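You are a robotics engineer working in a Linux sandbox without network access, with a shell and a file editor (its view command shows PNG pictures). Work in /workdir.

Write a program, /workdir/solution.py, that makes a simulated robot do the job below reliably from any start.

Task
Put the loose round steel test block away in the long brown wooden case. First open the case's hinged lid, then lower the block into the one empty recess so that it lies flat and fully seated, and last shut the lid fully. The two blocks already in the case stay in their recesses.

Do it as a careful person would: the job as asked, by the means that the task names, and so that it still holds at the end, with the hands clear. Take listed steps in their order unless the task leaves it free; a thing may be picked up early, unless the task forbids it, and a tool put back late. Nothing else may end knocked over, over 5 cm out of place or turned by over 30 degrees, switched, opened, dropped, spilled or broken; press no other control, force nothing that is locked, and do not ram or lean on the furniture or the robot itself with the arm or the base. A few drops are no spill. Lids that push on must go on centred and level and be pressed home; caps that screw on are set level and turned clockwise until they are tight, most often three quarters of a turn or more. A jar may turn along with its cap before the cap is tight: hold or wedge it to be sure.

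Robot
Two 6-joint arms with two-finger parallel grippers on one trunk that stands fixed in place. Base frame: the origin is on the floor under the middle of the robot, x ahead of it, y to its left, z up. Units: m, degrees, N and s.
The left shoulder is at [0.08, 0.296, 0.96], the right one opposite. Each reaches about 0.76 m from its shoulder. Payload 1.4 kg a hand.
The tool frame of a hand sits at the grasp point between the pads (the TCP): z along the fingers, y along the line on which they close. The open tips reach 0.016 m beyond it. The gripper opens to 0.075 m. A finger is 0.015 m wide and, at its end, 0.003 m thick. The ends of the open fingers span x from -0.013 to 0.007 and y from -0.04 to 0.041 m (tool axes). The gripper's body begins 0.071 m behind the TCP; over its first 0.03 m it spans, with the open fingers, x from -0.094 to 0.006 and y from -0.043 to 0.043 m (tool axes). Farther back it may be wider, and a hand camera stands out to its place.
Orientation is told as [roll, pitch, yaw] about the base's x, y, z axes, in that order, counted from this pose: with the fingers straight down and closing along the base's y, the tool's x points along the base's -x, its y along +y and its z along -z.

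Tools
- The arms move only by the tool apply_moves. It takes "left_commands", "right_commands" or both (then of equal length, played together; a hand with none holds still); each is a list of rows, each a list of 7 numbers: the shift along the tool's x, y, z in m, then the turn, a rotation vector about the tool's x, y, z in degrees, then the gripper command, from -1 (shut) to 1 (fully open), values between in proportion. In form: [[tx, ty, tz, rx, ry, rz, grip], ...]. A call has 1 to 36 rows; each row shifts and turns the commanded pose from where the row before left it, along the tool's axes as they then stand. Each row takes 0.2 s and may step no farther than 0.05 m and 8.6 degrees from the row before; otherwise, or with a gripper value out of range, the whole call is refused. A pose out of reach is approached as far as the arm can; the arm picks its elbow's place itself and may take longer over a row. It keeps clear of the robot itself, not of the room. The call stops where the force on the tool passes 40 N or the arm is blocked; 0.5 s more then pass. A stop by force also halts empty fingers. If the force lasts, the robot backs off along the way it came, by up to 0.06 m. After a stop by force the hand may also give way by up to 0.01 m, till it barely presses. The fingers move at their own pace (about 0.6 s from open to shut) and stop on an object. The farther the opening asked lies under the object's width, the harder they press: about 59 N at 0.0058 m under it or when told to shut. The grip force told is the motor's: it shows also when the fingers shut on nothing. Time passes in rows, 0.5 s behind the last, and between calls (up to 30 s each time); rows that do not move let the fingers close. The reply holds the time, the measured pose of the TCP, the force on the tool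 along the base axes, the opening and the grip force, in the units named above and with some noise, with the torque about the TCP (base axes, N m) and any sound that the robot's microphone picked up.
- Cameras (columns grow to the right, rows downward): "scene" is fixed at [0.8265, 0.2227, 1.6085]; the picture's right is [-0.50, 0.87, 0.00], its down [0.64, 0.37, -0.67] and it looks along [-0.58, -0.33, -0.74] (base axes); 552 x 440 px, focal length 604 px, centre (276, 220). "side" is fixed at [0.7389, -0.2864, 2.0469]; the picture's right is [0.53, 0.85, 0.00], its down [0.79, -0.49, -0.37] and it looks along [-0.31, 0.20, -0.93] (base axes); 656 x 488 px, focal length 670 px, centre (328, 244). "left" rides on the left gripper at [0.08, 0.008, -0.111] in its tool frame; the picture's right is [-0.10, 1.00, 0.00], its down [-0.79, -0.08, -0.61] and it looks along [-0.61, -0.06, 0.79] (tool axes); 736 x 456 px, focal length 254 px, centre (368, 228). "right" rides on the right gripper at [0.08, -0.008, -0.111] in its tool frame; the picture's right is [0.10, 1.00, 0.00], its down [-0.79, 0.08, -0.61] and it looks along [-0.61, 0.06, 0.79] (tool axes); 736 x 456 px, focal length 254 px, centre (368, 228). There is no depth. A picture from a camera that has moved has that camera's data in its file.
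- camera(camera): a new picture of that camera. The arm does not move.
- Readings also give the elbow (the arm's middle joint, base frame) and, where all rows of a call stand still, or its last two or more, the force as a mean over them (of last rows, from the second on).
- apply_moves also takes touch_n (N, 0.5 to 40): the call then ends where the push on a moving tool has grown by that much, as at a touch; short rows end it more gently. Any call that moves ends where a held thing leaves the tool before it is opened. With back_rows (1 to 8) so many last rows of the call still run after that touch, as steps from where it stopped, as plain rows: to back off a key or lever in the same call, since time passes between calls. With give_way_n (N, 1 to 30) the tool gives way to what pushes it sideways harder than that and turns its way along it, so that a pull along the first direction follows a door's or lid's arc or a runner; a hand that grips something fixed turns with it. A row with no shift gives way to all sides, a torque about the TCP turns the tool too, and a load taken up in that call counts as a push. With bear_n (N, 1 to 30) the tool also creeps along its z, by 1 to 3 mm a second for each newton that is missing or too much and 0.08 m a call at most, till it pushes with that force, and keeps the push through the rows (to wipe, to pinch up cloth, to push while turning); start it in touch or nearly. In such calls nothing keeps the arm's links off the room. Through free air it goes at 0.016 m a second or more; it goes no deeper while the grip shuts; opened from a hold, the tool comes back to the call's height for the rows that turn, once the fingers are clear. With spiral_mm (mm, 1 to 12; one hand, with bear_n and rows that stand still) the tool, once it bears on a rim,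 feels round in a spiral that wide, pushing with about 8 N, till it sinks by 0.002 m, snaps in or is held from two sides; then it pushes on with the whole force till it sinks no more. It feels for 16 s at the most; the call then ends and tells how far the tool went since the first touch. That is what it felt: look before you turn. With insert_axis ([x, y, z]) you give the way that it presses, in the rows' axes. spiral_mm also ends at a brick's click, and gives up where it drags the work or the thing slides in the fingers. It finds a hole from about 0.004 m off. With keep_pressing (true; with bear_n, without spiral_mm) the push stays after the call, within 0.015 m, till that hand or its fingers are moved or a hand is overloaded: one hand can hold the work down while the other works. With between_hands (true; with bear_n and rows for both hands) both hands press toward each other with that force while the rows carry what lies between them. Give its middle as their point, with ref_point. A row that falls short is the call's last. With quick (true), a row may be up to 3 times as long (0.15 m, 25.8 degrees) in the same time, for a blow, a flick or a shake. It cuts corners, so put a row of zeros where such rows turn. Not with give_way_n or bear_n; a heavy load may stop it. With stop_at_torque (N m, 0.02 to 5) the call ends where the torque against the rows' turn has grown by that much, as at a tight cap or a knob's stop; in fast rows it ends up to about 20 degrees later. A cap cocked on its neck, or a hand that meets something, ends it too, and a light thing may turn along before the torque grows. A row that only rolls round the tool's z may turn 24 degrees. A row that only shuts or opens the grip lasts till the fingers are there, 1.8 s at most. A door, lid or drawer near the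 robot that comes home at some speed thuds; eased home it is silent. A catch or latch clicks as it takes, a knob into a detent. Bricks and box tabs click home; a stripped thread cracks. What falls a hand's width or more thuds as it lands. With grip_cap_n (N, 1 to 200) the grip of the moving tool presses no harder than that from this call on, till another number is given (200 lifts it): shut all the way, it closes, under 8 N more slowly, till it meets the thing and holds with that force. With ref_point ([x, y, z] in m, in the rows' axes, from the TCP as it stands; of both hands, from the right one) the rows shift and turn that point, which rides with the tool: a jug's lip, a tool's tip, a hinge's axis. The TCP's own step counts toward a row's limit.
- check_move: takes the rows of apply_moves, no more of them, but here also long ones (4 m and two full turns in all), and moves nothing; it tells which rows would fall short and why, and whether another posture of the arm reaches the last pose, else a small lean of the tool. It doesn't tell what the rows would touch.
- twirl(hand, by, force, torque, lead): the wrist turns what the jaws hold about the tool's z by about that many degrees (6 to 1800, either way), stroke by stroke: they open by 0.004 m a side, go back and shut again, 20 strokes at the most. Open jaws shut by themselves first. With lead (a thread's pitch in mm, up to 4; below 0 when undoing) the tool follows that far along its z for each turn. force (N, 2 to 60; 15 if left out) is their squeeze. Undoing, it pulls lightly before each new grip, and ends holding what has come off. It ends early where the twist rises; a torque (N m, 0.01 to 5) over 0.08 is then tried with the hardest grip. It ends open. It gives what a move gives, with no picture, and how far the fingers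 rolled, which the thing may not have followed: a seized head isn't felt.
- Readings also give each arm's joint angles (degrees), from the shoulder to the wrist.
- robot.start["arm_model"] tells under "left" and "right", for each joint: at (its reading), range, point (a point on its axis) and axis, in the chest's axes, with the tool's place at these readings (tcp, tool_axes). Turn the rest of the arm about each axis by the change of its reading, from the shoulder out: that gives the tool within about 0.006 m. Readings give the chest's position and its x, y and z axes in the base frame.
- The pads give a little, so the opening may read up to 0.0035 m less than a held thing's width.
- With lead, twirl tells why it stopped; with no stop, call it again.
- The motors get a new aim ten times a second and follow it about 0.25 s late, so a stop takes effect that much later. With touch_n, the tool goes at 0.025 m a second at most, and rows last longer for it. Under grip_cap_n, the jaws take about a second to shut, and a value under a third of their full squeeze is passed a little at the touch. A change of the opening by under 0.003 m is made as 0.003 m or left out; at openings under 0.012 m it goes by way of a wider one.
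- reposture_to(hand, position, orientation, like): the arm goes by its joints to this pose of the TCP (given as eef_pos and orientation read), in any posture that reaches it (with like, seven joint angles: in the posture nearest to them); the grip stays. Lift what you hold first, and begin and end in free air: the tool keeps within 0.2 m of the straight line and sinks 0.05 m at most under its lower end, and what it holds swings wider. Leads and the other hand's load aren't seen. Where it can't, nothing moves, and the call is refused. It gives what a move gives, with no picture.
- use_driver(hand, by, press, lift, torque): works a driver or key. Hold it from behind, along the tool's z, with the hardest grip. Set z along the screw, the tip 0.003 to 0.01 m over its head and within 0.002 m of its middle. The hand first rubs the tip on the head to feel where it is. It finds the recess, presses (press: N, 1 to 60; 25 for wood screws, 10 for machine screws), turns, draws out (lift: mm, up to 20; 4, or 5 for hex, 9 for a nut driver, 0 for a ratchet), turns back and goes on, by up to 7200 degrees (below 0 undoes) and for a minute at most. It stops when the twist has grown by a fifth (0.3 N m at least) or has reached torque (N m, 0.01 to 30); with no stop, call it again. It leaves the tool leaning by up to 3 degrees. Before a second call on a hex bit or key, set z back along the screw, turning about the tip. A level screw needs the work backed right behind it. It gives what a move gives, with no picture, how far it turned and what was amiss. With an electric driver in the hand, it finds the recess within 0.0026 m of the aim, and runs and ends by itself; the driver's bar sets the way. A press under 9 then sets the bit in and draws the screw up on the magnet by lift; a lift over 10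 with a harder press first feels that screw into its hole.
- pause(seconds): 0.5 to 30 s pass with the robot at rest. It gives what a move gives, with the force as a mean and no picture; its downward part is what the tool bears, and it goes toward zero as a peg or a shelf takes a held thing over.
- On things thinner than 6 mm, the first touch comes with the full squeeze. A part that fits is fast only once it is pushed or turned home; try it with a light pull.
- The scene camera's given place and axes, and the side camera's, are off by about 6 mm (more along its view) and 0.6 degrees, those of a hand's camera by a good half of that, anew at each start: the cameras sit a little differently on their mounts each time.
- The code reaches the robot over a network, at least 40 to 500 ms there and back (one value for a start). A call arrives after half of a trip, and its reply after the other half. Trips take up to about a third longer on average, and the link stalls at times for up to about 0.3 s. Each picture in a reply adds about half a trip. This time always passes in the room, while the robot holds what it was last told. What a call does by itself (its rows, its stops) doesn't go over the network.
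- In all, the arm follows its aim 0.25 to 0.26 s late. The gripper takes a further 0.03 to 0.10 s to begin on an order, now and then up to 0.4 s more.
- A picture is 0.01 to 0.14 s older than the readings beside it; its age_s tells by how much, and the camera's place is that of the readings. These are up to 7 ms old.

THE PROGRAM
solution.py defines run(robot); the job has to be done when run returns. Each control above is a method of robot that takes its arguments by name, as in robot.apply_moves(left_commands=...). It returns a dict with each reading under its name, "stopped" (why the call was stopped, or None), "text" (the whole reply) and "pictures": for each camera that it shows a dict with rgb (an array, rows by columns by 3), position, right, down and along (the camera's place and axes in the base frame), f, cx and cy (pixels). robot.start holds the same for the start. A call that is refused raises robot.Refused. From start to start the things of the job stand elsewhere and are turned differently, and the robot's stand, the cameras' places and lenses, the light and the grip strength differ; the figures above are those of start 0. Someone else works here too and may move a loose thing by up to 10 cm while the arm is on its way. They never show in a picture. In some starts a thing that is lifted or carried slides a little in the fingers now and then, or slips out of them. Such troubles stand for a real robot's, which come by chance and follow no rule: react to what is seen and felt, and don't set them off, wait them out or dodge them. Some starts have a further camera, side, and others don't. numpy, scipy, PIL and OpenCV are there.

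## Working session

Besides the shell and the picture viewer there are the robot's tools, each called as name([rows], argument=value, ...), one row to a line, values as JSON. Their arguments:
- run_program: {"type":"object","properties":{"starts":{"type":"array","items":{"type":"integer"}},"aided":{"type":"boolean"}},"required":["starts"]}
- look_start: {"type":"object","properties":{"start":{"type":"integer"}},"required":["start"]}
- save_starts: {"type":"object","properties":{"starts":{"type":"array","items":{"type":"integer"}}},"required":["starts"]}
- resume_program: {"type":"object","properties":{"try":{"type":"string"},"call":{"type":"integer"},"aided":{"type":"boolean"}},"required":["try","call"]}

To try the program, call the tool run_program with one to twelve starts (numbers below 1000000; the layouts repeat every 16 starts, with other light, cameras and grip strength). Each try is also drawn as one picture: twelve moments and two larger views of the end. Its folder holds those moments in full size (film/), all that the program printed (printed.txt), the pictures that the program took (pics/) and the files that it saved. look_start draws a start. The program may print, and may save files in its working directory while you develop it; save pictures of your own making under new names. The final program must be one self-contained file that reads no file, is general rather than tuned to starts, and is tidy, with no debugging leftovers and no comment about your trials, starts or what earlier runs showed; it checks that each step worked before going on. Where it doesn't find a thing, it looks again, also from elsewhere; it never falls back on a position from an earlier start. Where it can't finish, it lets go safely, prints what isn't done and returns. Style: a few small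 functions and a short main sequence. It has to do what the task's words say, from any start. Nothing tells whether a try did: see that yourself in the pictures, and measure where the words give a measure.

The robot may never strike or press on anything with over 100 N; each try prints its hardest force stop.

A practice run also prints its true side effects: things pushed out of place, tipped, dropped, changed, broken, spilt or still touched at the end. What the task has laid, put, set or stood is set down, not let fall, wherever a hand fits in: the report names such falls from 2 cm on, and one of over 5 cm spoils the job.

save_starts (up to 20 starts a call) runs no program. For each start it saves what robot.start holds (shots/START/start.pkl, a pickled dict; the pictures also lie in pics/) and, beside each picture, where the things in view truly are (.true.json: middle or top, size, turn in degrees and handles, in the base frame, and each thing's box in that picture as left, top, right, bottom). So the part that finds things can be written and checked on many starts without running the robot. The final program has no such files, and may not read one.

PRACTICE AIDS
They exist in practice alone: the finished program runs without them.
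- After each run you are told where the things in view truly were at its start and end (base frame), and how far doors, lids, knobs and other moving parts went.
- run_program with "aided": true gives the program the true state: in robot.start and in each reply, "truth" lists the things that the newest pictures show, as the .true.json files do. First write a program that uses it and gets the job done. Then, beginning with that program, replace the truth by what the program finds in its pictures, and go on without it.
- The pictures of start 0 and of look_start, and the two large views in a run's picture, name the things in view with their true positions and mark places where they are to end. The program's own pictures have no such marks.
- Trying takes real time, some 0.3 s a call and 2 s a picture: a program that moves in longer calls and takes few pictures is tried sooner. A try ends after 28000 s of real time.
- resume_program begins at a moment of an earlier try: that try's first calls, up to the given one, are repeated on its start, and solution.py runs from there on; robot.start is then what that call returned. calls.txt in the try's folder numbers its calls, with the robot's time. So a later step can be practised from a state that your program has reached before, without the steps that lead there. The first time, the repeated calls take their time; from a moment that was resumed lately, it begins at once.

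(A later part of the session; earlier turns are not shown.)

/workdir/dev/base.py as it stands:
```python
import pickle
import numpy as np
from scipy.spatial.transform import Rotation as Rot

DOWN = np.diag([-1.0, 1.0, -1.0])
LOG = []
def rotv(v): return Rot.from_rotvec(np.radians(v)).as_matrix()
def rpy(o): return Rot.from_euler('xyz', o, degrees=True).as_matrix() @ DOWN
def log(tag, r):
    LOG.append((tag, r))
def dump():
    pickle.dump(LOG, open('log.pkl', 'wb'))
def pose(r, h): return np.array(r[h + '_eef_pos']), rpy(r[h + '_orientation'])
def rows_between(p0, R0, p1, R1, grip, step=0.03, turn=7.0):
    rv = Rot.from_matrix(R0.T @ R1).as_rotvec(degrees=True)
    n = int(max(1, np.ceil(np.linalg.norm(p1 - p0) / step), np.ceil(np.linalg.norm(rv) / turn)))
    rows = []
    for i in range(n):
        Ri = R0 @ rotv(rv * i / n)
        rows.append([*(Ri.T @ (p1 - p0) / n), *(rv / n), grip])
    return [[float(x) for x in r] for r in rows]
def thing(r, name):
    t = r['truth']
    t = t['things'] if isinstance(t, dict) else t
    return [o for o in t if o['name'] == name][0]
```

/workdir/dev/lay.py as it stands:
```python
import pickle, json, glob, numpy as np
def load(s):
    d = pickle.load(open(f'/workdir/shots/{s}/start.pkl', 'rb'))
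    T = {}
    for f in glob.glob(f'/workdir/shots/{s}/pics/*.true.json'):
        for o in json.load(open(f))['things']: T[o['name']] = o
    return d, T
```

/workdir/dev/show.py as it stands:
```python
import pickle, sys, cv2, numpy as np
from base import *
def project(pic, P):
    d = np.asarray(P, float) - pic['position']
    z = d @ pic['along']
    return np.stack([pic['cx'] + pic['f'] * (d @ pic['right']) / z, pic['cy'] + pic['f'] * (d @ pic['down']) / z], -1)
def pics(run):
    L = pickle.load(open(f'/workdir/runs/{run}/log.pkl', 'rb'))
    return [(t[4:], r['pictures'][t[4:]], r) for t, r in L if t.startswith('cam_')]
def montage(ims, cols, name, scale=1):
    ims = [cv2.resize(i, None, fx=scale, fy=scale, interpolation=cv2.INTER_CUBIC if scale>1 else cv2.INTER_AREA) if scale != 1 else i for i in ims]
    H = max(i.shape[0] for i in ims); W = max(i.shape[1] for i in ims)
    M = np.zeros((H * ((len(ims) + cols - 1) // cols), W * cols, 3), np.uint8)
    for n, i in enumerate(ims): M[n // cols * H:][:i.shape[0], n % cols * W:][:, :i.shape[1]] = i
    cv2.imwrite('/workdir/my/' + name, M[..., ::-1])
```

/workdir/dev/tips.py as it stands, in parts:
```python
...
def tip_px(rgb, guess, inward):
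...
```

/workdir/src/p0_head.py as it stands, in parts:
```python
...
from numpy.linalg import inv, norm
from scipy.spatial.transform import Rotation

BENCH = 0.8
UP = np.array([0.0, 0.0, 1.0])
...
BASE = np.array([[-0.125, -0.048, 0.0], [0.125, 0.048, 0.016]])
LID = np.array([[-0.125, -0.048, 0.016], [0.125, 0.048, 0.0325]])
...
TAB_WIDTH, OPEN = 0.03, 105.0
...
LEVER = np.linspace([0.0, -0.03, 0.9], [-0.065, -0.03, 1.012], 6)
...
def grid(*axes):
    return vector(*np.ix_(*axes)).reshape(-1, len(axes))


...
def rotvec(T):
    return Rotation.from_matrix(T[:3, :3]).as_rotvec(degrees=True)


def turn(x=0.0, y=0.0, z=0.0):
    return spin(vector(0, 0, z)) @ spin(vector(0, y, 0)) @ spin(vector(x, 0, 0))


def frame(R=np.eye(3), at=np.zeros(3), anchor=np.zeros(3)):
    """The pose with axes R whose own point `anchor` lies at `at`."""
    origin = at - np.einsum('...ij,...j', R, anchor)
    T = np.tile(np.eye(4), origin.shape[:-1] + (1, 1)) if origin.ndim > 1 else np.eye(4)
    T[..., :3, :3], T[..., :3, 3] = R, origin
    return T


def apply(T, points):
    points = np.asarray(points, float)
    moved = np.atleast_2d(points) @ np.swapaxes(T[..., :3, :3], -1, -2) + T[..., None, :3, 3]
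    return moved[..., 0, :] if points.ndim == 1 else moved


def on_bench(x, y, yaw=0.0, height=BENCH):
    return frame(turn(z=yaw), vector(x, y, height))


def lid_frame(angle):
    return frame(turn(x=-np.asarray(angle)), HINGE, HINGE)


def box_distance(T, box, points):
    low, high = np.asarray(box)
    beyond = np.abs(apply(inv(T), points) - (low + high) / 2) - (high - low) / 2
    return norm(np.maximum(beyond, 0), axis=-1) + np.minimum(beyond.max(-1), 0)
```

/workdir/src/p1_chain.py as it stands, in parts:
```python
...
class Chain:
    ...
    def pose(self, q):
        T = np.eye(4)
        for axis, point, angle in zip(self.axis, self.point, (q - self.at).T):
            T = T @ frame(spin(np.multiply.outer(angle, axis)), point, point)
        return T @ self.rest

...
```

```bash
cd /workdir/dev && cat > t_tips2.py <<'EOF'
from tips import *
for run in ('008_start1','008_start8','006_start2'):
    print(run)
    for name,p,r in pics(run):
        if name not in ('left','right'): continue
        rd=r['reading']; P,R=pose(rd,name); w=rd[name+'_grip_width']
        G=project(p,[P+R@[0.006,sg*(w/2+0.0015),0.016] for sg in (-1,1)])
        o=[tip_px(p['rgb'],g,0) for g in G]
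        if None in o: continue
        a,b=o
        print(w,a[0]-G[0],b[0]-G[1],round(a[1],1),round(b[1],1))
EOF
python3 t_tips2.py; python3 tips.py; python3 - <<'EOF'
import sys; sys.path.insert(0,'/workdir/dev')
from show import *
from lay import load
ims=[]
for s in (0,1,3,8,9,13):
    d,T=load(s); p=d['pictures']['left']; P,R=pose(d,'left'); G=project(p,[P+R@[0.006,sg*0.039,0.016] for sg in (-1,1)])
    for g in G:
        x,y=np.int32(g); ims.append(p['rgb'][y-15:y+45,x-30:x+30])
montage(ims,6,'zoom.png',5)
EOF
```

```text
008_start1
0.0749 [-4.45  1.84] [-1.37  2.67] 1.9 2.3
0.0749 [-4.46  1.7 ] [-1.72  2.69] 1.6 1.9
0.0749 [-5.21  1.43] [-1.86  2.49] 1.6 2.0
0.0749 [-4.94  1.76] [-1.97  1.88] 2.0 2.3
0.0749 [  0.88 -14.24] [ -1.6  -16.97] 0.8 0.7
0.0749 [ -0.66 -18.58] [ -0.8  -20.99] 0.8 0.7
0.0749 [ -0.55 -20.37] [ -0.87 -22.57] 0.8 0.7
0.0749 [  0.08 -16.53] [ -0.32 -18.84] 0.8 0.7
0.0749 [-4.98  2.91] [-1.78  3.71] 1.4 1.7
0.0749 [-6.67  2.94] [ 10.13 -22.7 ] 1.6 0.8
0.0749 [-5.47  2.26] [-1.23  2.99] 1.3 1.5
0.0749 [-4.97  1.81] [ 13.86 -22.37] 1.5 0.8
0.0749 [-5.41  2.09] [-2.14  2.63] 1.3 1.5
0.0749 [-5.01  1.78] [-2.32  2.26] 1.2 1.2
0.0749 [-5.07  0.58] [-8.98  1.61] 1.1 1.2
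0.0749 [-4.18  3.14] [-1.1   3.73] 1.7 1.9
008_start8
0.075 [-9.39 -1.97] [ 0.54 -0.45] 2.0 2.1
0.075 [-9.61 -3.5 ] [ 1.09 -2.02] 1.1 1.4
0.075 [-9.79 -3.72] [ 0.62 -2.85] 2.1 2.1
0.075 [-9.1  -2.84] [ 1.7  -1.62] 1.8 2.3
0.075 [  8.6  -22.58] [ 1.69 -2.37] 0.7 3.7
0.075 [-8.87 -2.83] [ 9.9  -2.24] 1.2 3.6
0.075 [ -6.7  -22.77] [ 1.34 -2.63] 0.7 3.8
0.075 [ 13.11 -22.03] [ 7.66 -2.87] 0.7 3.6
0.075 [-10.57  -3.58] [ 1.03 -3.  ] 0.9 4.2
0.075 [ 2.28 -6.15] [ 1.58 -2.48] 1.9 4.0
0.075 [  1.67 -11.4 ] [ 1.71 -4.22] 1.8 3.2
0.075 [-2.66 -5.11] [ 1.67 -2.49] 1.8 4.1
0.075 [-9.39 -3.03] [ 1.96 -1.62] 1.7 2.4
0.075 [-9.16 -3.79] [ 1.86 -1.62] 1.0 1.3
0.075 [-9.38 -3.27] [ 2.31 -1.59] 2.1 2.5
0.075 [-9.06 -3.04] [ 1.6  -1.39] 2.0 1.6
006_start2
0.075 [3.31 3.85] [5.11 3.85] 3.7 1.0
0.075 [3.31 3.81] [5.19 3.61] 3.7 1.1
0.075 [3.27 3.61] [5.23 3.99] 3.6 1.0
0.075 [19.59 19.71] [4.07 2.5 ] 1.4 3.9
0.075 [1.83 4.16] [4.26 2.45] 1.4 4.1
0.075 [3.58 3.25] [5.07 3.57] 3.8 1.0
0.075 [3.58 3.05] [4.7  3.34] 3.7 1.2
0.075 [3.59 3.22] [4.46 2.61] 3.4 3.7
0 [  80.41   -7.63 -110.84] 0.075 [-0.07  3.01] [-1.05  2.24] 2.2 2.3
1 [  79.84   -8.15 -110.91] 0.0749 [-4.88  2.59] [-2.21  3.11] 3.3 3.2
2 [  80.12   -8.1  -110.89] 0.075 [-5.99  0.85] [ -4.44 -12.5 ] 1.4 2.6
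3 [  80.31   -7.88 -110.84] 0.0751 [-5.01  2.26] [-9.08  2.2 ] 3.8 2.8
4 [  80.41   -7.82 -110.97] 0.0752 [0.09 1.01] [3.75 1.19] 2.6 3.7
5 [  80.43   -7.56 -110.92] 0.0749 [-5.87 -0.6 ] [ 3.45 11.22] 1.1 1.1
6 [  80.02   -8.09 -110.77] 0.075 [-0.23  1.89] [2.59 2.45] 5.7 2.8
7 [  80.48   -7.91 -110.67] 0.0749 [-4.05  1.32] [-0.2   2.28] 2.3 1.6
8 [  80.24   -7.82 -110.78] 0.075 [-8.43 -4.18] [ 1.96 -2.43] 3.4 3.9
9 [  80.29   -7.57 -110.71] 0.075 [-1.96  0.97] [1.13 0.57] 2.2 1.7
10 [  80.81   -7.58 -111.06] 0.075 [3.87 5.96] [2.62 4.75] 4.4 3.9
11 [  80.47   -7.39 -110.74] 0.0749 [2.72 2.16] [5.18 1.69] 2.3 3.5
12 [  80.32   -8.24 -110.41] 0.075 [-2.13 -7.63] [-1.47 -7.89] 3.9 2.2
13 [  80.23   -7.7  -110.66] 0.075 [ 3.72 -1.37] [-1.17 -7.46] 4.1 2.7
14 [  80.33   -7.56 -110.72] 0.075 [0.82 5.51] [ 1.05 16.52] 1.1 1.2
15 [  80.44   -8.19 -110.93] 0.075 [-7.21 -2.66] [-3.43 -3.25] 2.0 3.5
right 13 [301.31 190.41 435.86 202.  ] [-1.81  0.41 -0.11 -0.04] [3.83 3.4  3.54 3.85]
left 13 [300.34 201.46 434.9  190.12] [-2.83  0.53  0.11  1.75] [6.02 3.73 2.96 2.19]
```

View /workdir/my/zoom.png

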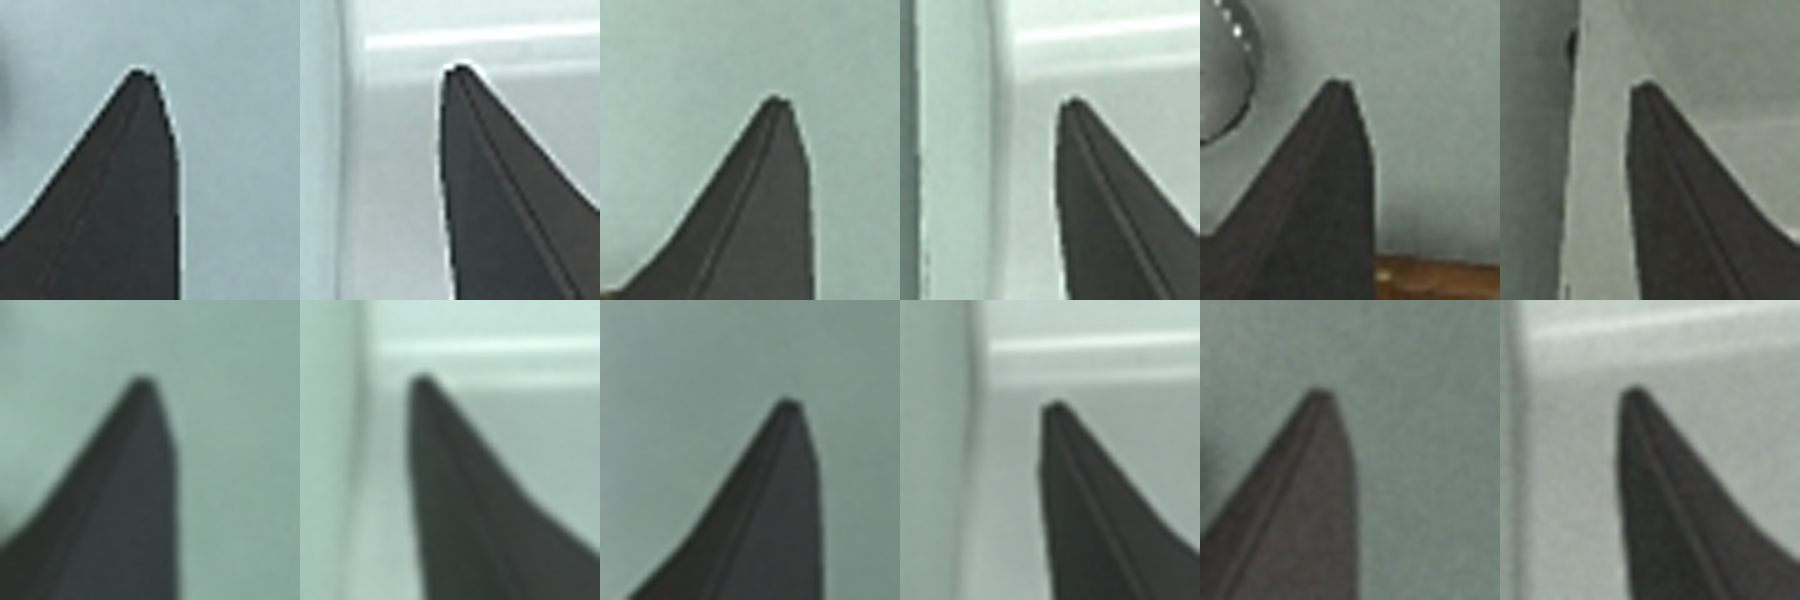

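save_starts(starts=[16,17,18,19,20,21,22,23,24,25,26,27,28,29,30,31,32,33,34,35])

```text
shots/16: start.pkl, pics/000_scene.true.json, pics/000_right.true.json, pics/000_left.true.json, pics/000_side.true.json
shots/17: start.pkl, pics/000_scene.true.json, pics/000_right.true.json, pics/000_left.true.json, pics/000_side.true.json
shots/18: start.pkl, pics/000_scene.true.json, pics/000_right.true.json, pics/000_left.true.json, pics/000_side.true.json
shots/19: start.pkl, pics/000_scene.true.json, pics/000_right.true.json, pics/000_left.true.json, pics/000_side.true.json
shots/20: start.pkl, pics/000_scene.true.json, pics/000_right.true.json, pics/000_left.true.json, pics/000_side.true.json
shots/21: start.pkl, pics/000_scene.true.json, pics/000_right.true.json, pics/000_left.true.json, pics/000_side.true.json
shots/22: start.pkl, pics/000_scene.true.json, pics/000_right.true.json, pics/000_left.true.json, pics/000_side.true.json
shots/23: start.pkl, pics/000_scene.true.json, pics/000_right.true.json, pics/000_left.true.json, pics/000_side.true.json
shots/24: start.pkl, pics/000_scene.true.json, pics/000_right.true.json, pics/000_left.true.json, pics/000_side.true.json
shots/25: start.pkl, pics/000_scene.true.json, pics/000_right.true.json, pics/000_left.true.json, pics/000_side.true.json
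shots/26: start.pkl, pics/000_scene.true.json, pics/000_right.true.json, pics/000_left.true.json, pics/000_side.true.json
shots/27: start.pkl, pics/000_scene.true.json, pics/000_right.true.json, pics/000_left.true.json, pics/000_side.true.json
shots/28: start.pkl, pics/000_scene.true.json, pics/000_right.true.json, pics/000_left.true.json, pics/000_side.true.json
shots/29: start.pkl, pics/000_scene.true.json, pics/000_right.true.json, pics/000_left.true.json, pics/000_side.true.json
shots/30: start.pkl, pics/000_scene.true.json, pics/000_right.true.json, pics/000_left.true.json, pics/000_side.true.json
shots/31: start.pkl, pics/000_scene.true.json, pics/000_right.true.json, pics/000_left.true.json, pics/000_side.true.json
shots/32: start.pkl, pics/000_scene.true.json, pics/000_right.true.json, pics/000_left.true.json, pics/000_side.true.json
shots/33: start.pkl, pics/000_scene.true.json, pics/000_right.true.json, pics/000_left.true.json, pics/000_side.true.json
shots/34: start.pkl, pics/000_scene.true.json, pics/000_right.true.json, pics/000_left.true.json, pics/000_side.true.json
shots/35: start.pkl, pics/000_scene.true.json, pics/000_right.true.json, pics/000_left.true.json, pics/000_side.true.json
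```

save_starts(starts=[36,37,38,39,40,41,42,43,44,45,46,47,48,49,50,51,52,53,54,55])

```text
shots/36: start.pkl, pics/000_scene.true.json, pics/000_right.true.json, pics/000_left.true.json, pics/000_side.true.json
shots/37: start.pkl, pics/000_scene.true.json, pics/000_right.true.json, pics/000_left.true.json, pics/000_side.true.json
shots/38: start.pkl, pics/000_scene.true.json, pics/000_right.true.json, pics/000_left.true.json, pics/000_side.true.json
shots/39: start.pkl, pics/000_scene.true.json, pics/000_right.true.json, pics/000_left.true.json, pics/000_side.true.json
shots/40: start.pkl, pics/000_scene.true.json, pics/000_right.true.json, pics/000_left.true.json, pics/000_side.true.json
shots/41: start.pkl, pics/000_scene.true.json, pics/000_right.true.json, pics/000_left.true.json, pics/000_side.true.json
shots/42: start.pkl, pics/000_scene.true.json, pics/000_right.true.json, pics/000_left.true.json, pics/000_side.true.json
shots/43: start.pkl, pics/000_scene.true.json, pics/000_right.true.json, pics/000_left.true.json, pics/000_side.true.json
shots/44: start.pkl, pics/000_scene.true.json, pics/000_right.true.json, pics/000_left.true.json, pics/000_side.true.json
shots/45: start.pkl, pics/000_scene.true.json, pics/000_right.true.json, pics/000_left.true.json, pics/000_side.true.json
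shots/46: start.pkl, pics/000_scene.true.json, pics/000_right.true.json, pics/000_left.true.json, pics/000_side.true.json
shots/47: start.pkl, pics/000_scene.true.json, pics/000_right.true.json, pics/000_left.true.json, pics/000_side.true.json
shots/48: start.pkl, pics/000_scene.true.json, pics/000_right.true.json, pics/000_left.true.json, pics/000_side.true.json
shots/49: start.pkl, pics/000_scene.true.json, pics/000_right.true.json, pics/000_left.true.json, pics/000_side.true.json
shots/50: start.pkl, pics/000_scene.true.json, pics/000_right.true.json, pics/000_left.true.json, pics/000_side.true.json
shots/51: start.pkl, pics/000_scene.true.json, pics/000_right.true.json, pics/000_left.true.json, pics/000_side.true.json
shots/52: start.pkl, pics/000_scene.true.json, pics/000_right.true.json, pics/000_left.true.json, pics/000_side.true.json
shots/53: start.pkl, pics/000_scene.true.json, pics/000_right.true.json, pics/000_left.true.json, pics/000_side.true.json
shots/54: start.pkl, pics/000_scene.true.json, pics/000_right.true.json, pics/000_left.true.json, pics/000_side.true.json
shots/55: start.pkl, pics/000_scene.true.json, pics/000_right.true.json, pics/000_left.true.json, pics/000_side.true.json
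```

```bash
cd /workdir; ls src; ls shots | wc -l; cd dev; python3 -c "
from lay import *
for s in (0,16,32,48,2,18,34,5,21,37,53,10,26,42):
    d,T=load(s); c=T['test block case']
    print(s, c['centre'], c['yaw'], T['middle range test block']['centre'], T.get('load lever',{}).get('pivot'), d['left_eef_pos'], d['pictures']['scene']['position'].round(2), d['pictures']['right']['rgb'].shape, d['pictures']['right']['f'])
"
```

```text
p0_head.py
p1_chain.py
t_balls.py
t_plan.py
t_plan2.py
t_plan3.py
t_plan4.py
56
0 [0.433, -0.206, 0.808] -6.0 [0.406, 0.053, 0.806] [0.49, 0.285, 0.9] [0.3003, 0.2461, 1.0301] [0.83 0.22 1.61] (456, 736, 3) 253.5
16 [0.433, -0.206, 0.808] -6.0 [0.406, 0.053, 0.806] [0.49, 0.285, 0.9] [0.3002, 0.2464, 1.0297] [ 0.7  -0.43  1.59] (456, 736, 3) 253.5
32 [0.433, -0.206, 0.808] -6.0 [0.406, 0.053, 0.806] [0.49, 0.285, 0.9] [0.2993, 0.2418, 1.0298] [ 0.9  -0.35  1.48] (456, 736, 3) 253.5
48 [0.433, -0.206, 0.808] -6.0 [0.406, 0.053, 0.806] [0.49, 0.285, 0.9] [0.2999, 0.2464, 1.0297] [ 0.93 -0.42  1.38] (456, 736, 3) 253.5
2 [0.487, -0.131, 0.808] 130.0 [0.581, 0.139, 0.806] None [0.256, 0.0864, 1.0282] [ 0.98 -0.14  1.52] (456, 736, 3) 253.5
18 [0.487, -0.131, 0.808] 130.0 [0.581, 0.139, 0.806] None [0.2537, 0.0941, 1.0291] [ 0.87 -0.07  1.68] (456, 736, 3) 253.5
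34 [0.487, -0.131, 0.808] 130.0 [0.581, 0.139, 0.806] None [0.3027, 0.3, 1.0283] [ 0.87 -0.34  1.53] (456, 736, 3) 253.5
5 [0.631, 0.015, 0.808] -143.0 [0.441, -0.043, 0.806] [0.54, 0.235, 0.9] [0.2563, 0.0971, 1.03] [ 0.91 -0.15  1.62] (456, 736, 3) 253.5
21 [0.631, 0.015, 0.808] -143.0 [0.441, -0.043, 0.806] [0.54, 0.235, 0.9] [0.253, 0.1062, 1.0297] [ 0.65 -0.91  1.64] (456, 736, 3) 253.5
37 [0.631, 0.015, 0.808] -143.0 [0.441, -0.043, 0.806] [0.54, 0.235, 0.9] [0.2574, 0.0946, 1.0301] [ 0.6  -0.54  1.54] (456, 736, 3) 253.5
53 [0.631, 0.015, 0.808] -143.0 [0.441, -0.043, 0.806] [0.54, 0.235, 0.9] [0.255, 0.1003, 1.0294] [ 0.4  -0.61  1.49] (456, 736, 3) 253.5
10 [0.553, -0.11, 0.808] 25.0 [0.454, 0.065, 0.806] [0.54, 0.235, 0.9] [0.2996, 0.2455, 1.0287] [ 0.76 -0.59  1.42] (456, 736, 3) 253.5
26 [0.553, -0.11, 0.808] 25.0 [0.454, 0.065, 0.806] [0.54, 0.235, 0.9] [0.2605, 0.0824, 1.0285] [ 0.88 -0.29  1.58] (456, 736, 3) 253.5
42 [0.553, -0.11, 0.808] 25.0 [0.454, 0.065, 0.806] [0.54, 0.235, 0.9] [0.3, 0.2456, 1.0282] [ 0.87 -0.55  1.38] (456, 736, 3) 253.5
```

```bash
cd /workdir/src && python3 - <<'EOF'
s=open('p0_head.py').read()
s=s.replace("from scipy.spatial.transform import Rotation\n","from scipy.spatial import ConvexHull\nfrom scipy.spatial.transform import Rotation\n")
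open('p0_head.py','w').write(s)
EOF
cat > p2_find.py <<'EOF'

# ---------------------------------------------------------------- finding things

def project(picture, points):
    local = (points - picture['position']) @ np.array([picture['right'], picture['down'], picture['along']]).T
    return picture['f'] * local[..., :2] / np.maximum(local[..., 2:], 1e-3) + [picture['cx'] - 0.5, picture['cy'] - 0.5]


def sample(image, pixels):
    """The image's values at the pixels; NaN outside it."""
    flat = np.float32(np.clip(pixels, -9, 9999)).reshape(-1, pixels.shape[-2], 2)
    values = cv2.remap(np.float32(image), flat, None, cv2.INTER_LINEAR, borderValue=(np.nan,) * 4)
    return values.reshape(pixels.shape[:-1] + image.shape[2:])


def colours(picture, blur=0.8):
    return cv2.GaussianBlur(np.float32(picture['rgb']), (0, 0), blur) + 4


def ring(radius, height, count):
    return apply(frame(turn(z=np.arange(count) * 360 / count)), [radius, 0, height])


def rate(pictures, images, probes, judge, places):
    """What `judge` makes of each image's values at the probes, for each x, y and yaw."""
    points = apply(on_bench(*np.transpose(places)), probes)
    return np.array([judge(sample(image, project(picture, points))) for picture, image in zip(pictures, images)])


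def search(pictures, images, probes, judge, places, steps):
    """The x, y and yaw that rate best, and their rating in the picture that shows them best."""
    around = np.unique(grid(*[np.arange(-2, 3)] * 3) * steps, axis=0)
    for shrink in (2.5, 6, 15, 15):
        scores = np.hstack([rate(pictures, images, probes, judge, some)
                            for some in np.array_split(places, len(places) // 4000 + 1)])
        order = np.argsort(scores.sum(0))[-8:]
        best, places = places[order[-1]], (places[order, None] + around / shrink).reshape(-1, 3)
    return best, scores[:, order[-1]].max()


def contrast(values):
    """Mean difference between the first and second half of the probes, taken in pairs."""
    first, second = np.split(values, 2, -1)
    return np.nan_to_num(first - second).mean(-1)


def find_tester(pictures):
    """The tester's frame, from the bench's edges and the tester's black parts."""
    front, right = grid([-0.19], np.linspace(-0.62, -0.02, 21), [0]), grid(np.linspace(-0.16, 0.2, 10), [-0.65], [0])
    light = [front + [0.014, 0, 0], right + [0, 0.014, 0]]
    dark = [front - [0.014, 0, 0], right - [0, 0.014, 0]]
    for black, gap, weight in ((LEVER[-1], 0.025, 2), ([-0.062, 0.115, 1.08], 0.035, 1), ([-0.151, 0.115, 1.05], 0.02, 1)):
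        light += [black + ring(gap, -BENCH, 6)] * weight
        dark += [black + ring(0.004, -BENCH, 6)] * weight
    reds = [colours(picture, 1.5)[..., 0] for picture in pictures]
    images = [np.clip(red / np.percentile(red, 85), 0.25, 0.8) for red in reds]
    places = grid(np.arange(0.4, 1.0, 0.02), np.arange(0.0, 0.6, 0.02), np.arange(-60, 61, 3))
    place, score = search(pictures, images, np.concatenate(light + dark), contrast, places, [0.02, 0.02, 3])
    return on_bench(*place, height=0), score


def find_case(pictures):
    """The case's frame and its lid's angle, from the wood, the label and the brass."""
    woods, brasses = [], []
    for r, g, b in (colours(picture).transpose(2, 0, 1) for picture in pictures):
        woods.append(cv2.GaussianBlur(np.float32((r - g > 0.06 * r) & (g - b > 0.15 * g)), (0, 0), 2))
        brasses.append(np.clip((g - b - np.abs(r - g)) / g, 0, 0.3))
    along, across = np.linspace(-0.115, 0.115, 7), [-0.038, 0, 0.038]
    inner = np.r_[grid(along, [-0.04, 0.04], [0]), grid([-0.117, 0.117], across, [0])]
    outer = np.r_[grid(along, [-0.06, 0.06], [0]), grid([-0.137, 0.137], across, [0])]
    label = grid(np.linspace(-0.05, 0.05, 4), [-0.008, 0.008], [LID[1, 2]])
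    places = grid(np.arange(0.25, 0.85, 0.025), np.arange(-0.45, 0.45, 0.025), np.arange(0, 360, 15))
    found = []
    for angle, blank in ((0.0, label), (OPEN, outer[:8] * 1.2)):
        lid = lid_frame(angle)
        probes = np.r_[inner + 0.012 * UP, apply(lid, inner + 0.026 * UP), apply(lid, inner[:8] + 0.026 * UP),
                       outer + 0.004 * UP, apply(lid, outer + 0.03 * UP), blank]
        found.append((*search(pictures, woods, probes, contrast, places, [0.025, 0.025, 15]), angle))
    place, score, angle = max(found, key=lambda item: item[1])
    if angle == 0:
        brass = np.r_[grid(np.linspace(-0.012, 0.012, 5), [-0.05, -0.054, -0.058], [0.022]),
                      grid([-0.081, -0.069, 0.069, 0.081], [0.05], [0.016])]
        sides = place + grid([-0.003, 0, 0.003], [-0.003, 0, 0.003], [0, 180])
        place[2] = sides[rate(pictures, brasses, brass, lambda v: np.nan_to_num(v).mean(-1), sides).sum(0).argmax(), 2]
    return on_bench(*place), angle, score


def roundness(values):
    """High where the inner ring of probes stands out from a plain outer ring."""
    inner, outer, beyond = np.split(values, 3, -2)
    step = np.minimum(norm(inner - outer, axis=-1), 0.3).mean(-1)
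    rough = np.minimum(norm(beyond - np.median(beyond, -2, keepdims=True), axis=-1), 0.4).mean(-1)
    return np.nan_to_num(step - rough * 0.5)


def find_block(pictures, places):
    images = [np.log(colours(picture)) for picture in pictures]
    probes = np.r_[ring(0.028, 0.008, 24), ring(0.039, 0.006, 24), ring(0.046, 0.006, 24)]
    place, score = search(pictures, images, probes, roundness, places, [0.006, 0.006, 0])
    return on_bench(*place), score

EOF
cat > common.py <<'EOF'
import sys, time, glob, pickle; sys.path.insert(0,'/workdir/dev')
for f in sorted(glob.glob('/workdir/src/p[0-9]_*.py')): exec(compile(open(f).read(), f, 'exec'))
from lay import load
from show import montage, pics
np.set_printoptions(suppress=True, linewidth=250, precision=1)
def truth(s):
    d,T=load(s); c=T['test block case']; case=on_bench(*c['centre'][:2],c['yaw']); b=np.r_[T['middle range test block']['centre'][:2],0.8]
    T0=load(s%16)[1]
    tester=on_bench(*T0['load lever']['pivot'][:2],0,0) if 'load lever' in T0 else on_bench(0.86,0.30,-45,0)
    return d,case,b,tester
def diff(A,B):
    return np.r_[(A[:2,3]-B[:2,3])*1000, rotvec(A@inv(B))[2]]
EOF
cat > t_find.py <<'EOF'
exec(open('common.py').read())
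for s in range(int(sys.argv[1]),int(sys.argv[2])):
    d,case,b,tester=truth(s); out=[]; t=time.time()
    for cams in (['scene'],['scene','side']):
        P=[d['pictures'][c] for c in cams]
        T,q=find_tester(P); C,a,qc=find_case(P)
        pl=grid(np.arange(0.25,0.75,0.006),np.arange(-0.4,0.35,0.006),[0])
        pts=apply(on_bench(*pl.T),[0,0,0.0]); loc=apply(inv(tester),pts)
        pl=pl[(loc[:,0]>-0.19)&(loc[:,1]<-0.02)&(loc[:,1]>-0.65)&(box_distance(case,BASE,pts)>0.025)]
        B,qb=find_block(P,pl)
        out.append('T %s %.2f C %s %d %.2f B %s %.2f'%(diff(T,tester).round(),q,diff(C,case),a,qc,((B[:2,3]-b[:2])*1000).round(),qb))
    print(s,*out,round(time.time()-t),sep=' | ')
EOF
(python3 t_find.py 0 8 > o1.txt & python3 t_find.py 8 16 > o2.txt; wait; cat o1.txt o2.txt | sed 's/  */ /g')
```

```text
0 | T [ 9. 1. -0.] 0.19 C [2.8 6. 1. ] 0 0.75 B [15. 20.] 0.24 | T [ 9. 2. -0.] 0.26 C [2. 4.3 2. ] 0 0.74 B [13. 5.] 0.27 | 2
1 | T [-6. 6. 0.] 0.25 C [-9. 15.3 -0.5] 0 0.85 B [-10. 18.] 0.27 | T [ 4. -1. -1.] 0.24 C [-5.7 9.5 -0.5] 0 0.95 B [-4. 10.] 0.29 | 2
2 | T [ -22. -121. -2.] 0.13 C [ 4.7 2.7 -1.5] 0 0.78 B [14. -0.] 0.26 | T [ -37. -105. -0.] 0.23 C [ -2. -12.3 -0. ] 0 0.74 B [ -1. -12.] 0.26 | 2
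3 | T [ -9. -158. -17.] 0.21 C [-12.8 3.3 -0. ] 0 0.85 B [-5. 9.] 0.22 | T [-1. -0. -0.] 0.17 C [-8.7 2.5 2.5] 0 0.79 B [ 2. 13.] 0.20 | 2
4 | T [ 15. -12. -1.] 0.24 C [12.2 -4.7 0. ] 0 0.92 B [15. 1.] 0.23 | T [ 5. -2. 0.] 0.22 C [ 8. -4.7 -0.5] 0 0.86 B [ 0. -3.] 0.27 | 2
5 | T [16. -4. 0.] 0.26 C [ 4.8 -3.3 -0.5] 0 0.92 B [14. -0.] 0.24 | T [ 6. -4. 0.] 0.29 C [ 4. -3.3 -0.5] 0 0.92 B [ 5. -1.] 0.21 | 2
6 | T [16. -9. -1.] 0.28 C [ 8.8 5.5 -0.5] 0 0.75 B [ 342. -312.] 0.23 | T [ 5. 6. -0.] 0.27 C [-6.2 3.8 -0. ] 0 0.87 B [1. 5.] 0.19 | 2
7 | T [ 0. -6. -1.] 0.22 C [-5.3 1.8 0.5] 0 0.92 B [-1. 2.] 0.26 | T [ 1. -5. -0.] 0.27 C [-0.3 -1.5 0.5] 0 0.94 B [-1. 4.] 0.28 | 2
8 | T [ 19. -23. -1.] 0.25 C [16.2 -9.7 1. ] 0 0.64 B [ 21. -13.] 0.23 | T [ 9. -16. 0.] 0.22 C [-0.5 -5.5 0.5] 0 0.95 B [ 337. -357.] 0.16 | 2
9 | T [-102. 181. -0.] 0.24 C [19.7 1.7 -0. ] 0 0.93 B [28. -2.] 0.19 | T [21. -7. -0.] 0.21 C [13.8 2.5 -0. ] 0 0.96 B [11. 11.] 0.27 | 3
10 | T [ -3. -29. -0.] 0.21 C [-19.7 -0.8 -1. ] 0 0.70 B [-12. -1.] 0.21 | T [-6. -1. -0.] 0.19 C [-10.5 -3.3 -2. ] 0 0.62 B [-5. -3.] 0.19 | 2
11 | T [ 5. -68. -33.] 0.16 C [-11.7 -4.2 -1.5] 0 0.79 B [-3. -1.] 0.29 | T [-2. -8. 0.] 0.20 C [-5. -2.5 0.5] 0 0.94 B [-4. -1.] 0.29 | 2
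12 | T [-5. -8. -1.] 0.23 C [-14.2 -1. -0.5] 0 0.86 B [-10. 3.] 0.23 | T [ 0. -6. -0.] 0.27 C [ 0. -3.5 -0. ] 0 0.80 B [ 4. -1.] 0.22 | 2
13 | T [-4. -5. 1.] 0.24 C [-6.5 -7.2 0. ] 0 0.92 B [ 5. -3.] 0.21 | T [-1. -7. 0.] 0.23 C [ 1.8 -1.3 0. ] 0 0.86 B [7. 5.] 0.21 | 2
14 | T [-135. -138. -5.] 0.17 C [ 2.2 6.5 -0.5] 0 0.87 B [4. 3.] 0.24 | T [ 4. -12. -1.] 0.15 C [-0.3 3.2 -0.5] 0 0.96 B [-1. 4.] 0.27 | 2
15 | T [-5. 26. 2.] 0.21 C [ 6.5 -5.3 0. ] 0 0.67 B [ 8. -6.] 0.24 | T [5. 2. 0.] 0.18 C [3.2 3. 1.5] 0 0.99 B [11. -3.] 0.25 | 2
```

```bash
cd /workdir/src && cat > t_block.py <<'EOF'
exec(open('common.py').read())
def variants(values):
    inner, outer, beyond = np.split(values, 3, -2)
    bench=np.median(beyond,-2,keepdims=True)
    c=lambda v,cap: np.nan_to_num(np.minimum(norm(v,axis=-1),cap)/cap).mean(-1)
    # steel is greyer than the bench
    grey=lambda v: v[...,0]-(v[...,1]+v[...,2])/2
    return np.array([c(inner-outer,.3)-c(outer-beyond,.3), c(inner-outer,.25)-c(outer-bench,.6), c(inner-outer,.2)-0.5*c(outer-beyond,.4)-0.5*c(beyond-bench,.4),
       c(inner-outer,.2)-c(outer-beyond,.5)-c(beyond-bench,.8)])
res=[]
for s in range(56):
    d,case,b,tester=truth(s)
    for cam in ('scene','side'):
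        pic=d['pictures'][cam]
        pl=grid(np.arange(0.25,0.8,0.004),np.arange(-0.45,0.35,0.004),[0])
        pts=apply(on_bench(*pl.T),[0,0,0.0]); loc=apply(inv(tester),pts)
        pl=pl[(loc[:,0]>-0.21)&(loc[:,1]<0.0)&(loc[:,1]>-0.67)&(box_distance(case,BASE,pts)>0.02)]
        probes = np.r_[ring(0.028, 0.009, 24), ring(0.04, 0.005, 24), ring(0.049, 0.005, 24)]
        V=variants(sample(np.log(colours(pic)),project(pic,apply(on_bench(*pl.T),probes))))
        near=norm(pl[:,:2]-b[:2],axis=1)<0.04
        res.append((s,cam=='side',*V[:,near].max(1),*V[:,~near].max(1)))
res=np.array(res); np.set_printoptions(precision=2)
n=(res.shape[1]-2)//2
print('true pct',np.percentile(res[:,2:2+n],[2,5,10,25,50],axis=0)); print('false pct',np.percentile(res[:,2+n:],[50,90,100],axis=0))
print(res[((res[:,2:2+n]-res[:,2+n:])<0.15)[:,-1]])
EOF
python3 t_block.py
```

```text
true pct [[0.3  0.5  0.52 0.28]
 [0.35 0.53 0.55 0.37]
 [0.37 0.57 0.58 0.41]
 [0.43 0.62 0.63 0.47]
 [0.47 0.68 0.68 0.55]]
false pct [[0.49 0.68 0.61 0.52]
 [0.56 0.88 0.75 0.66]
 [0.65 1.   0.83 0.76]]
[[ 0.    0.    0.53  0.67  0.68  0.51  0.59  0.78  0.75  0.7 ]
 [ 0.    1.    0.46  0.74  0.74  0.61  0.58  0.81  0.8   0.76]
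 [ 1.    0.    0.57  0.76  0.76  0.66  0.48  0.66  0.58  0.52]
 [ 1.    1.    0.46  0.73  0.73  0.62  0.52  0.88  0.78  0.7 ]
 [ 2.    1.    0.49  0.79  0.74  0.62  0.4   0.62  0.58  0.51]
 [ 3.    0.    0.41  0.54  0.58  0.42  0.47  0.67  0.64  0.58]
 [ 3.    1.    0.46  0.6   0.53  0.26  0.5   0.84  0.77  0.67]
 [ 4.    0.    0.57  0.59  0.65  0.52  0.5   0.77  0.69  0.61]
 [ 5.    0.    0.5   0.59  0.63  0.52  0.41  0.61  0.59  0.52]
 [ 5.    1.    0.47  0.72  0.64  0.45  0.56  0.54  0.56  0.46]
 [ 6.    0.    0.54  0.66  0.64  0.52  0.44  0.98  0.66  0.57]
 [ 6.    1.    0.43  0.6   0.6   0.38  0.52  0.72  0.65  0.57]
 [ 7.    0.    0.47  0.67  0.7   0.58  0.34  0.52  0.54  0.51]
 [ 7.    1.    0.53  0.78  0.77  0.67  0.51  0.91  0.74  0.61]
 [ 8.    0.    0.52  0.63  0.64  0.54  0.49  0.97  0.79  0.66]
 [ 8.    1.    0.43  0.73  0.69  0.57  0.56  0.85  0.72  0.61]
 [ 9.    0.    0.39  0.49  0.58  0.46  0.46  0.68  0.61  0.55]
 [10.    0.    0.44  0.58  0.51  0.36  0.4   0.74  0.66  0.52]
 [10.    1.    0.32  0.61  0.64  0.48  0.52  0.59  0.47  0.41]
 [11.    0.    0.52  0.8   0.76  0.64  0.52  0.81  0.7   0.63]
 [11.    1.    0.52  0.52  0.54  0.18  0.53  0.65  0.56  0.49]
 [12.    0.    0.53  0.65  0.6   0.44  0.38  0.63  0.62  0.54]
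 [12.    1.    0.43  0.65  0.65  0.5   0.44  0.57  0.59  0.53]
 [13.    0.    0.38  0.52  0.59  0.44  0.44  0.55  0.56  0.55]
 [13.    1.    0.41  0.59  0.58  0.44  0.52  0.75  0.61  0.51]
 [14.    0.    0.35  0.59  0.65  0.52  0.49  0.86  0.68  0.54]
 [14.    1.    0.35  0.65  0.69  0.52  0.49  0.61  0.53  0.42]
 [15.    0.    0.51  0.57  0.63  0.46  0.4   0.68  0.63  0.52]
 [15.    1.    0.44  0.68  0.72  0.57  0.49  0.67  0.65  0.6 ]
 [16.    0.    0.5   0.73  0.71  0.6   0.45  0.67  0.68  0.64]
 [17.    0.    0.47  0.68  0.62  0.48  0.38  0.95  0.72  0.57]
 [18.    0.    0.44  0.67  0.67  0.53  0.45  0.78  0.62  0.48]
 [19.    0.    0.49  0.58  0.63  0.5   0.49  0.46  0.48  0.46]
 [19.    1.    0.51  0.66  0.68  0.55  0.41  0.72  0.65  0.53]
 [20.    0.    0.48  0.66  0.68  0.55  0.57  0.85  0.79  0.73]
 [20.    1.    0.56  0.74  0.7   0.6   0.48  0.62  0.58  0.52]
 [21.    0.    0.58  0.73  0.67  0.58  0.54  0.83  0.73  0.62]
 [22.    0.    0.47  0.67  0.66  0.55  0.42  0.68  0.62  0.54]
 [22.    1.    0.41  0.8   0.68  0.5   0.48  0.78  0.67  0.54]
 [23.    1.    0.5   0.69  0.73  0.63  0.52  0.93  0.66  0.51]
 [24.    0.    0.52  0.56  0.55  0.46  0.51  0.81  0.79  0.73]
 [25.    0.    0.5   0.58  0.73  0.58  0.47  0.88  0.74  0.67]
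 [26.    0.    0.42  0.58  0.61  0.41  0.47  0.54  0.55  0.51]
 [26.    1.    0.28  0.62  0.55  0.37  0.45  0.69  0.56  0.51]
 [27.    0.    0.45  0.67  0.69  0.57  0.49  0.75  0.77  0.71]
 [27.    1.    0.51  0.53  0.6   0.37  0.55  0.53  0.55  0.46]
 [28.    0.    0.52  0.7   0.72  0.63  0.5   0.55  0.51  0.48]
 [28.    1.    0.41  0.69  0.7   0.57  0.49  0.72  0.65  0.61]
 [29.    0.    0.56  0.53  0.59  0.43  0.51  0.76  0.71  0.61]
 [29.    1.    0.3   0.62  0.58  0.37  0.51  0.81  0.67  0.55]
 [30.    0.    0.57  0.71  0.72  0.65  0.65  0.72  0.72  0.54]
 [30.    1.    0.42  0.64  0.69  0.55  0.55  0.65  0.6   0.52]
 [31.    0.    0.52  0.69  0.76  0.6   0.57  0.86  0.74  0.68]
 [31.    1.    0.52  0.73  0.77  0.65  0.48  0.79  0.67  0.6 ]
 [32.    0.    0.46  0.52  0.57  0.41  0.33  0.49  0.39  0.31]
 [32.    1.    0.42  0.68  0.68  0.55  0.54  0.84  0.74  0.63]
 [33.    0.    0.48  0.79  0.68  0.5   0.41  0.65  0.59  0.53]
 [33.    1.    0.52  0.73  0.73  0.62  0.56  0.76  0.72  0.66]
 [34.    0.    0.47  0.57  0.66  0.48  0.33  0.57  0.46  0.4 ]
 [34.    1.    0.4   0.72  0.72  0.57  0.47  0.75  0.71  0.64]
 [35.    1.    0.53  0.77  0.74  0.64  0.51  0.88  0.68  0.52]
 [36.    0.    0.5   0.58  0.6   0.46  0.5   0.85  0.66  0.52]
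 [36.    1.    0.5   0.66  0.63  0.51  0.47  0.66  0.59  0.51]
 [37.    0.    0.43  0.68  0.67  0.56  0.36  0.69  0.58  0.47]
 [37.    1.    0.46  0.61  0.64  0.5   0.5   0.98  0.71  0.61]
 [38.    0.    0.46  0.65  0.66  0.5   0.44  0.94  0.7   0.52]
 [38.    1.    0.37  0.75  0.6   0.39  0.48  0.87  0.63  0.54]
 [39.    1.    0.53  0.77  0.75  0.65  0.48  0.81  0.73  0.61]
 [40.    0.    0.47  0.36  0.47  0.37  0.57  0.81  0.7   0.6 ]
 [40.    1.    0.35  0.63  0.41  0.08  0.54  0.58  0.49  0.34]
 [42.    0.    0.47  0.63  0.6   0.48  0.48  0.9   0.8   0.65]
 [42.    1.    0.38  0.7   0.74  0.61  0.5   0.63  0.55  0.52]
 [43.    0.    0.44  0.68  0.72  0.57  0.55  0.7   0.58  0.55]
 [43.    1.    0.36  0.7   0.71  0.57  0.57  0.72  0.61  0.55]
 [44.    0.    0.53  0.63  0.67  0.52  0.53  0.86  0.83  0.75]
 [45.    0.    0.61  0.68  0.71  0.63  0.53  0.6   0.61  0.58]
 [45.    1.    0.36  0.69  0.72  0.6   0.47  0.62  0.57  0.51]
 [46.    1.    0.47  0.56  0.67  0.45  0.58  0.58  0.56  0.46]
 [47.    0.    0.5   0.74  0.77  0.66  0.41  0.71  0.63  0.58]
 [47.    1.    0.64  0.7   0.77  0.72  0.57  0.72  0.68  0.63]
 [48.    0.    0.5   0.6   0.57  0.43  0.49  0.65  0.65  0.58]
 [49.    0.    0.51  0.64  0.62  0.49  0.51  0.9   0.71  0.59]
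 [49.    1.    0.46  0.74  0.63  0.46  0.51  0.87  0.72  0.63]
 [50.    0.    0.43  0.7   0.62  0.53  0.41  0.62  0.5   0.44]
 [50.    1.    0.29  0.65  0.69  0.54  0.35  0.95  0.62  0.47]
 [51.    0.    0.37  0.49  0.57  0.42  0.43  0.58  0.48  0.38]
 [52.    0.    0.54  0.7   0.71  0.6   0.52  0.75  0.71  0.66]
 [52.    1.    0.51  0.71  0.72  0.61  0.54  0.53  0.55  0.46]
 [53.    0.    0.51  0.67  0.67  0.52  0.49  0.44  0.45  0.41]
 [53.    1.    0.52  0.72  0.72  0.61  0.42  0.64  0.57  0.52]
 [54.    0.    0.5   0.66  0.67  0.46  0.46  1.    0.75  0.63]
 [54.    1.    0.47  0.67  0.62  0.44  0.49  0.63  0.53  0.41]
 [55.    1.    0.47  0.79  0.74  0.62  0.57  0.88  0.79  0.69]]
```

```bash
cd /workdir/src && cat > t_block2.py <<'EOF'
exec(open('common.py').read())
ims=[]
for s in range(0,56):
    d,case,b,tester=truth(s)
    for cam in ('scene','side'):
        pic=d['pictures'][cam]
        g=np.linspace(-0.07,0.07,100); P=b+grid(g,g,[0.01]).reshape(100,100,3)
        ims.append(np.uint8(np.nan_to_num(sample(pic['rgb'],project(pic,P)))))
montage(ims,16,'a.png',1.1)
EOF
python3 t_block2.py
```

```text
(no output)
```

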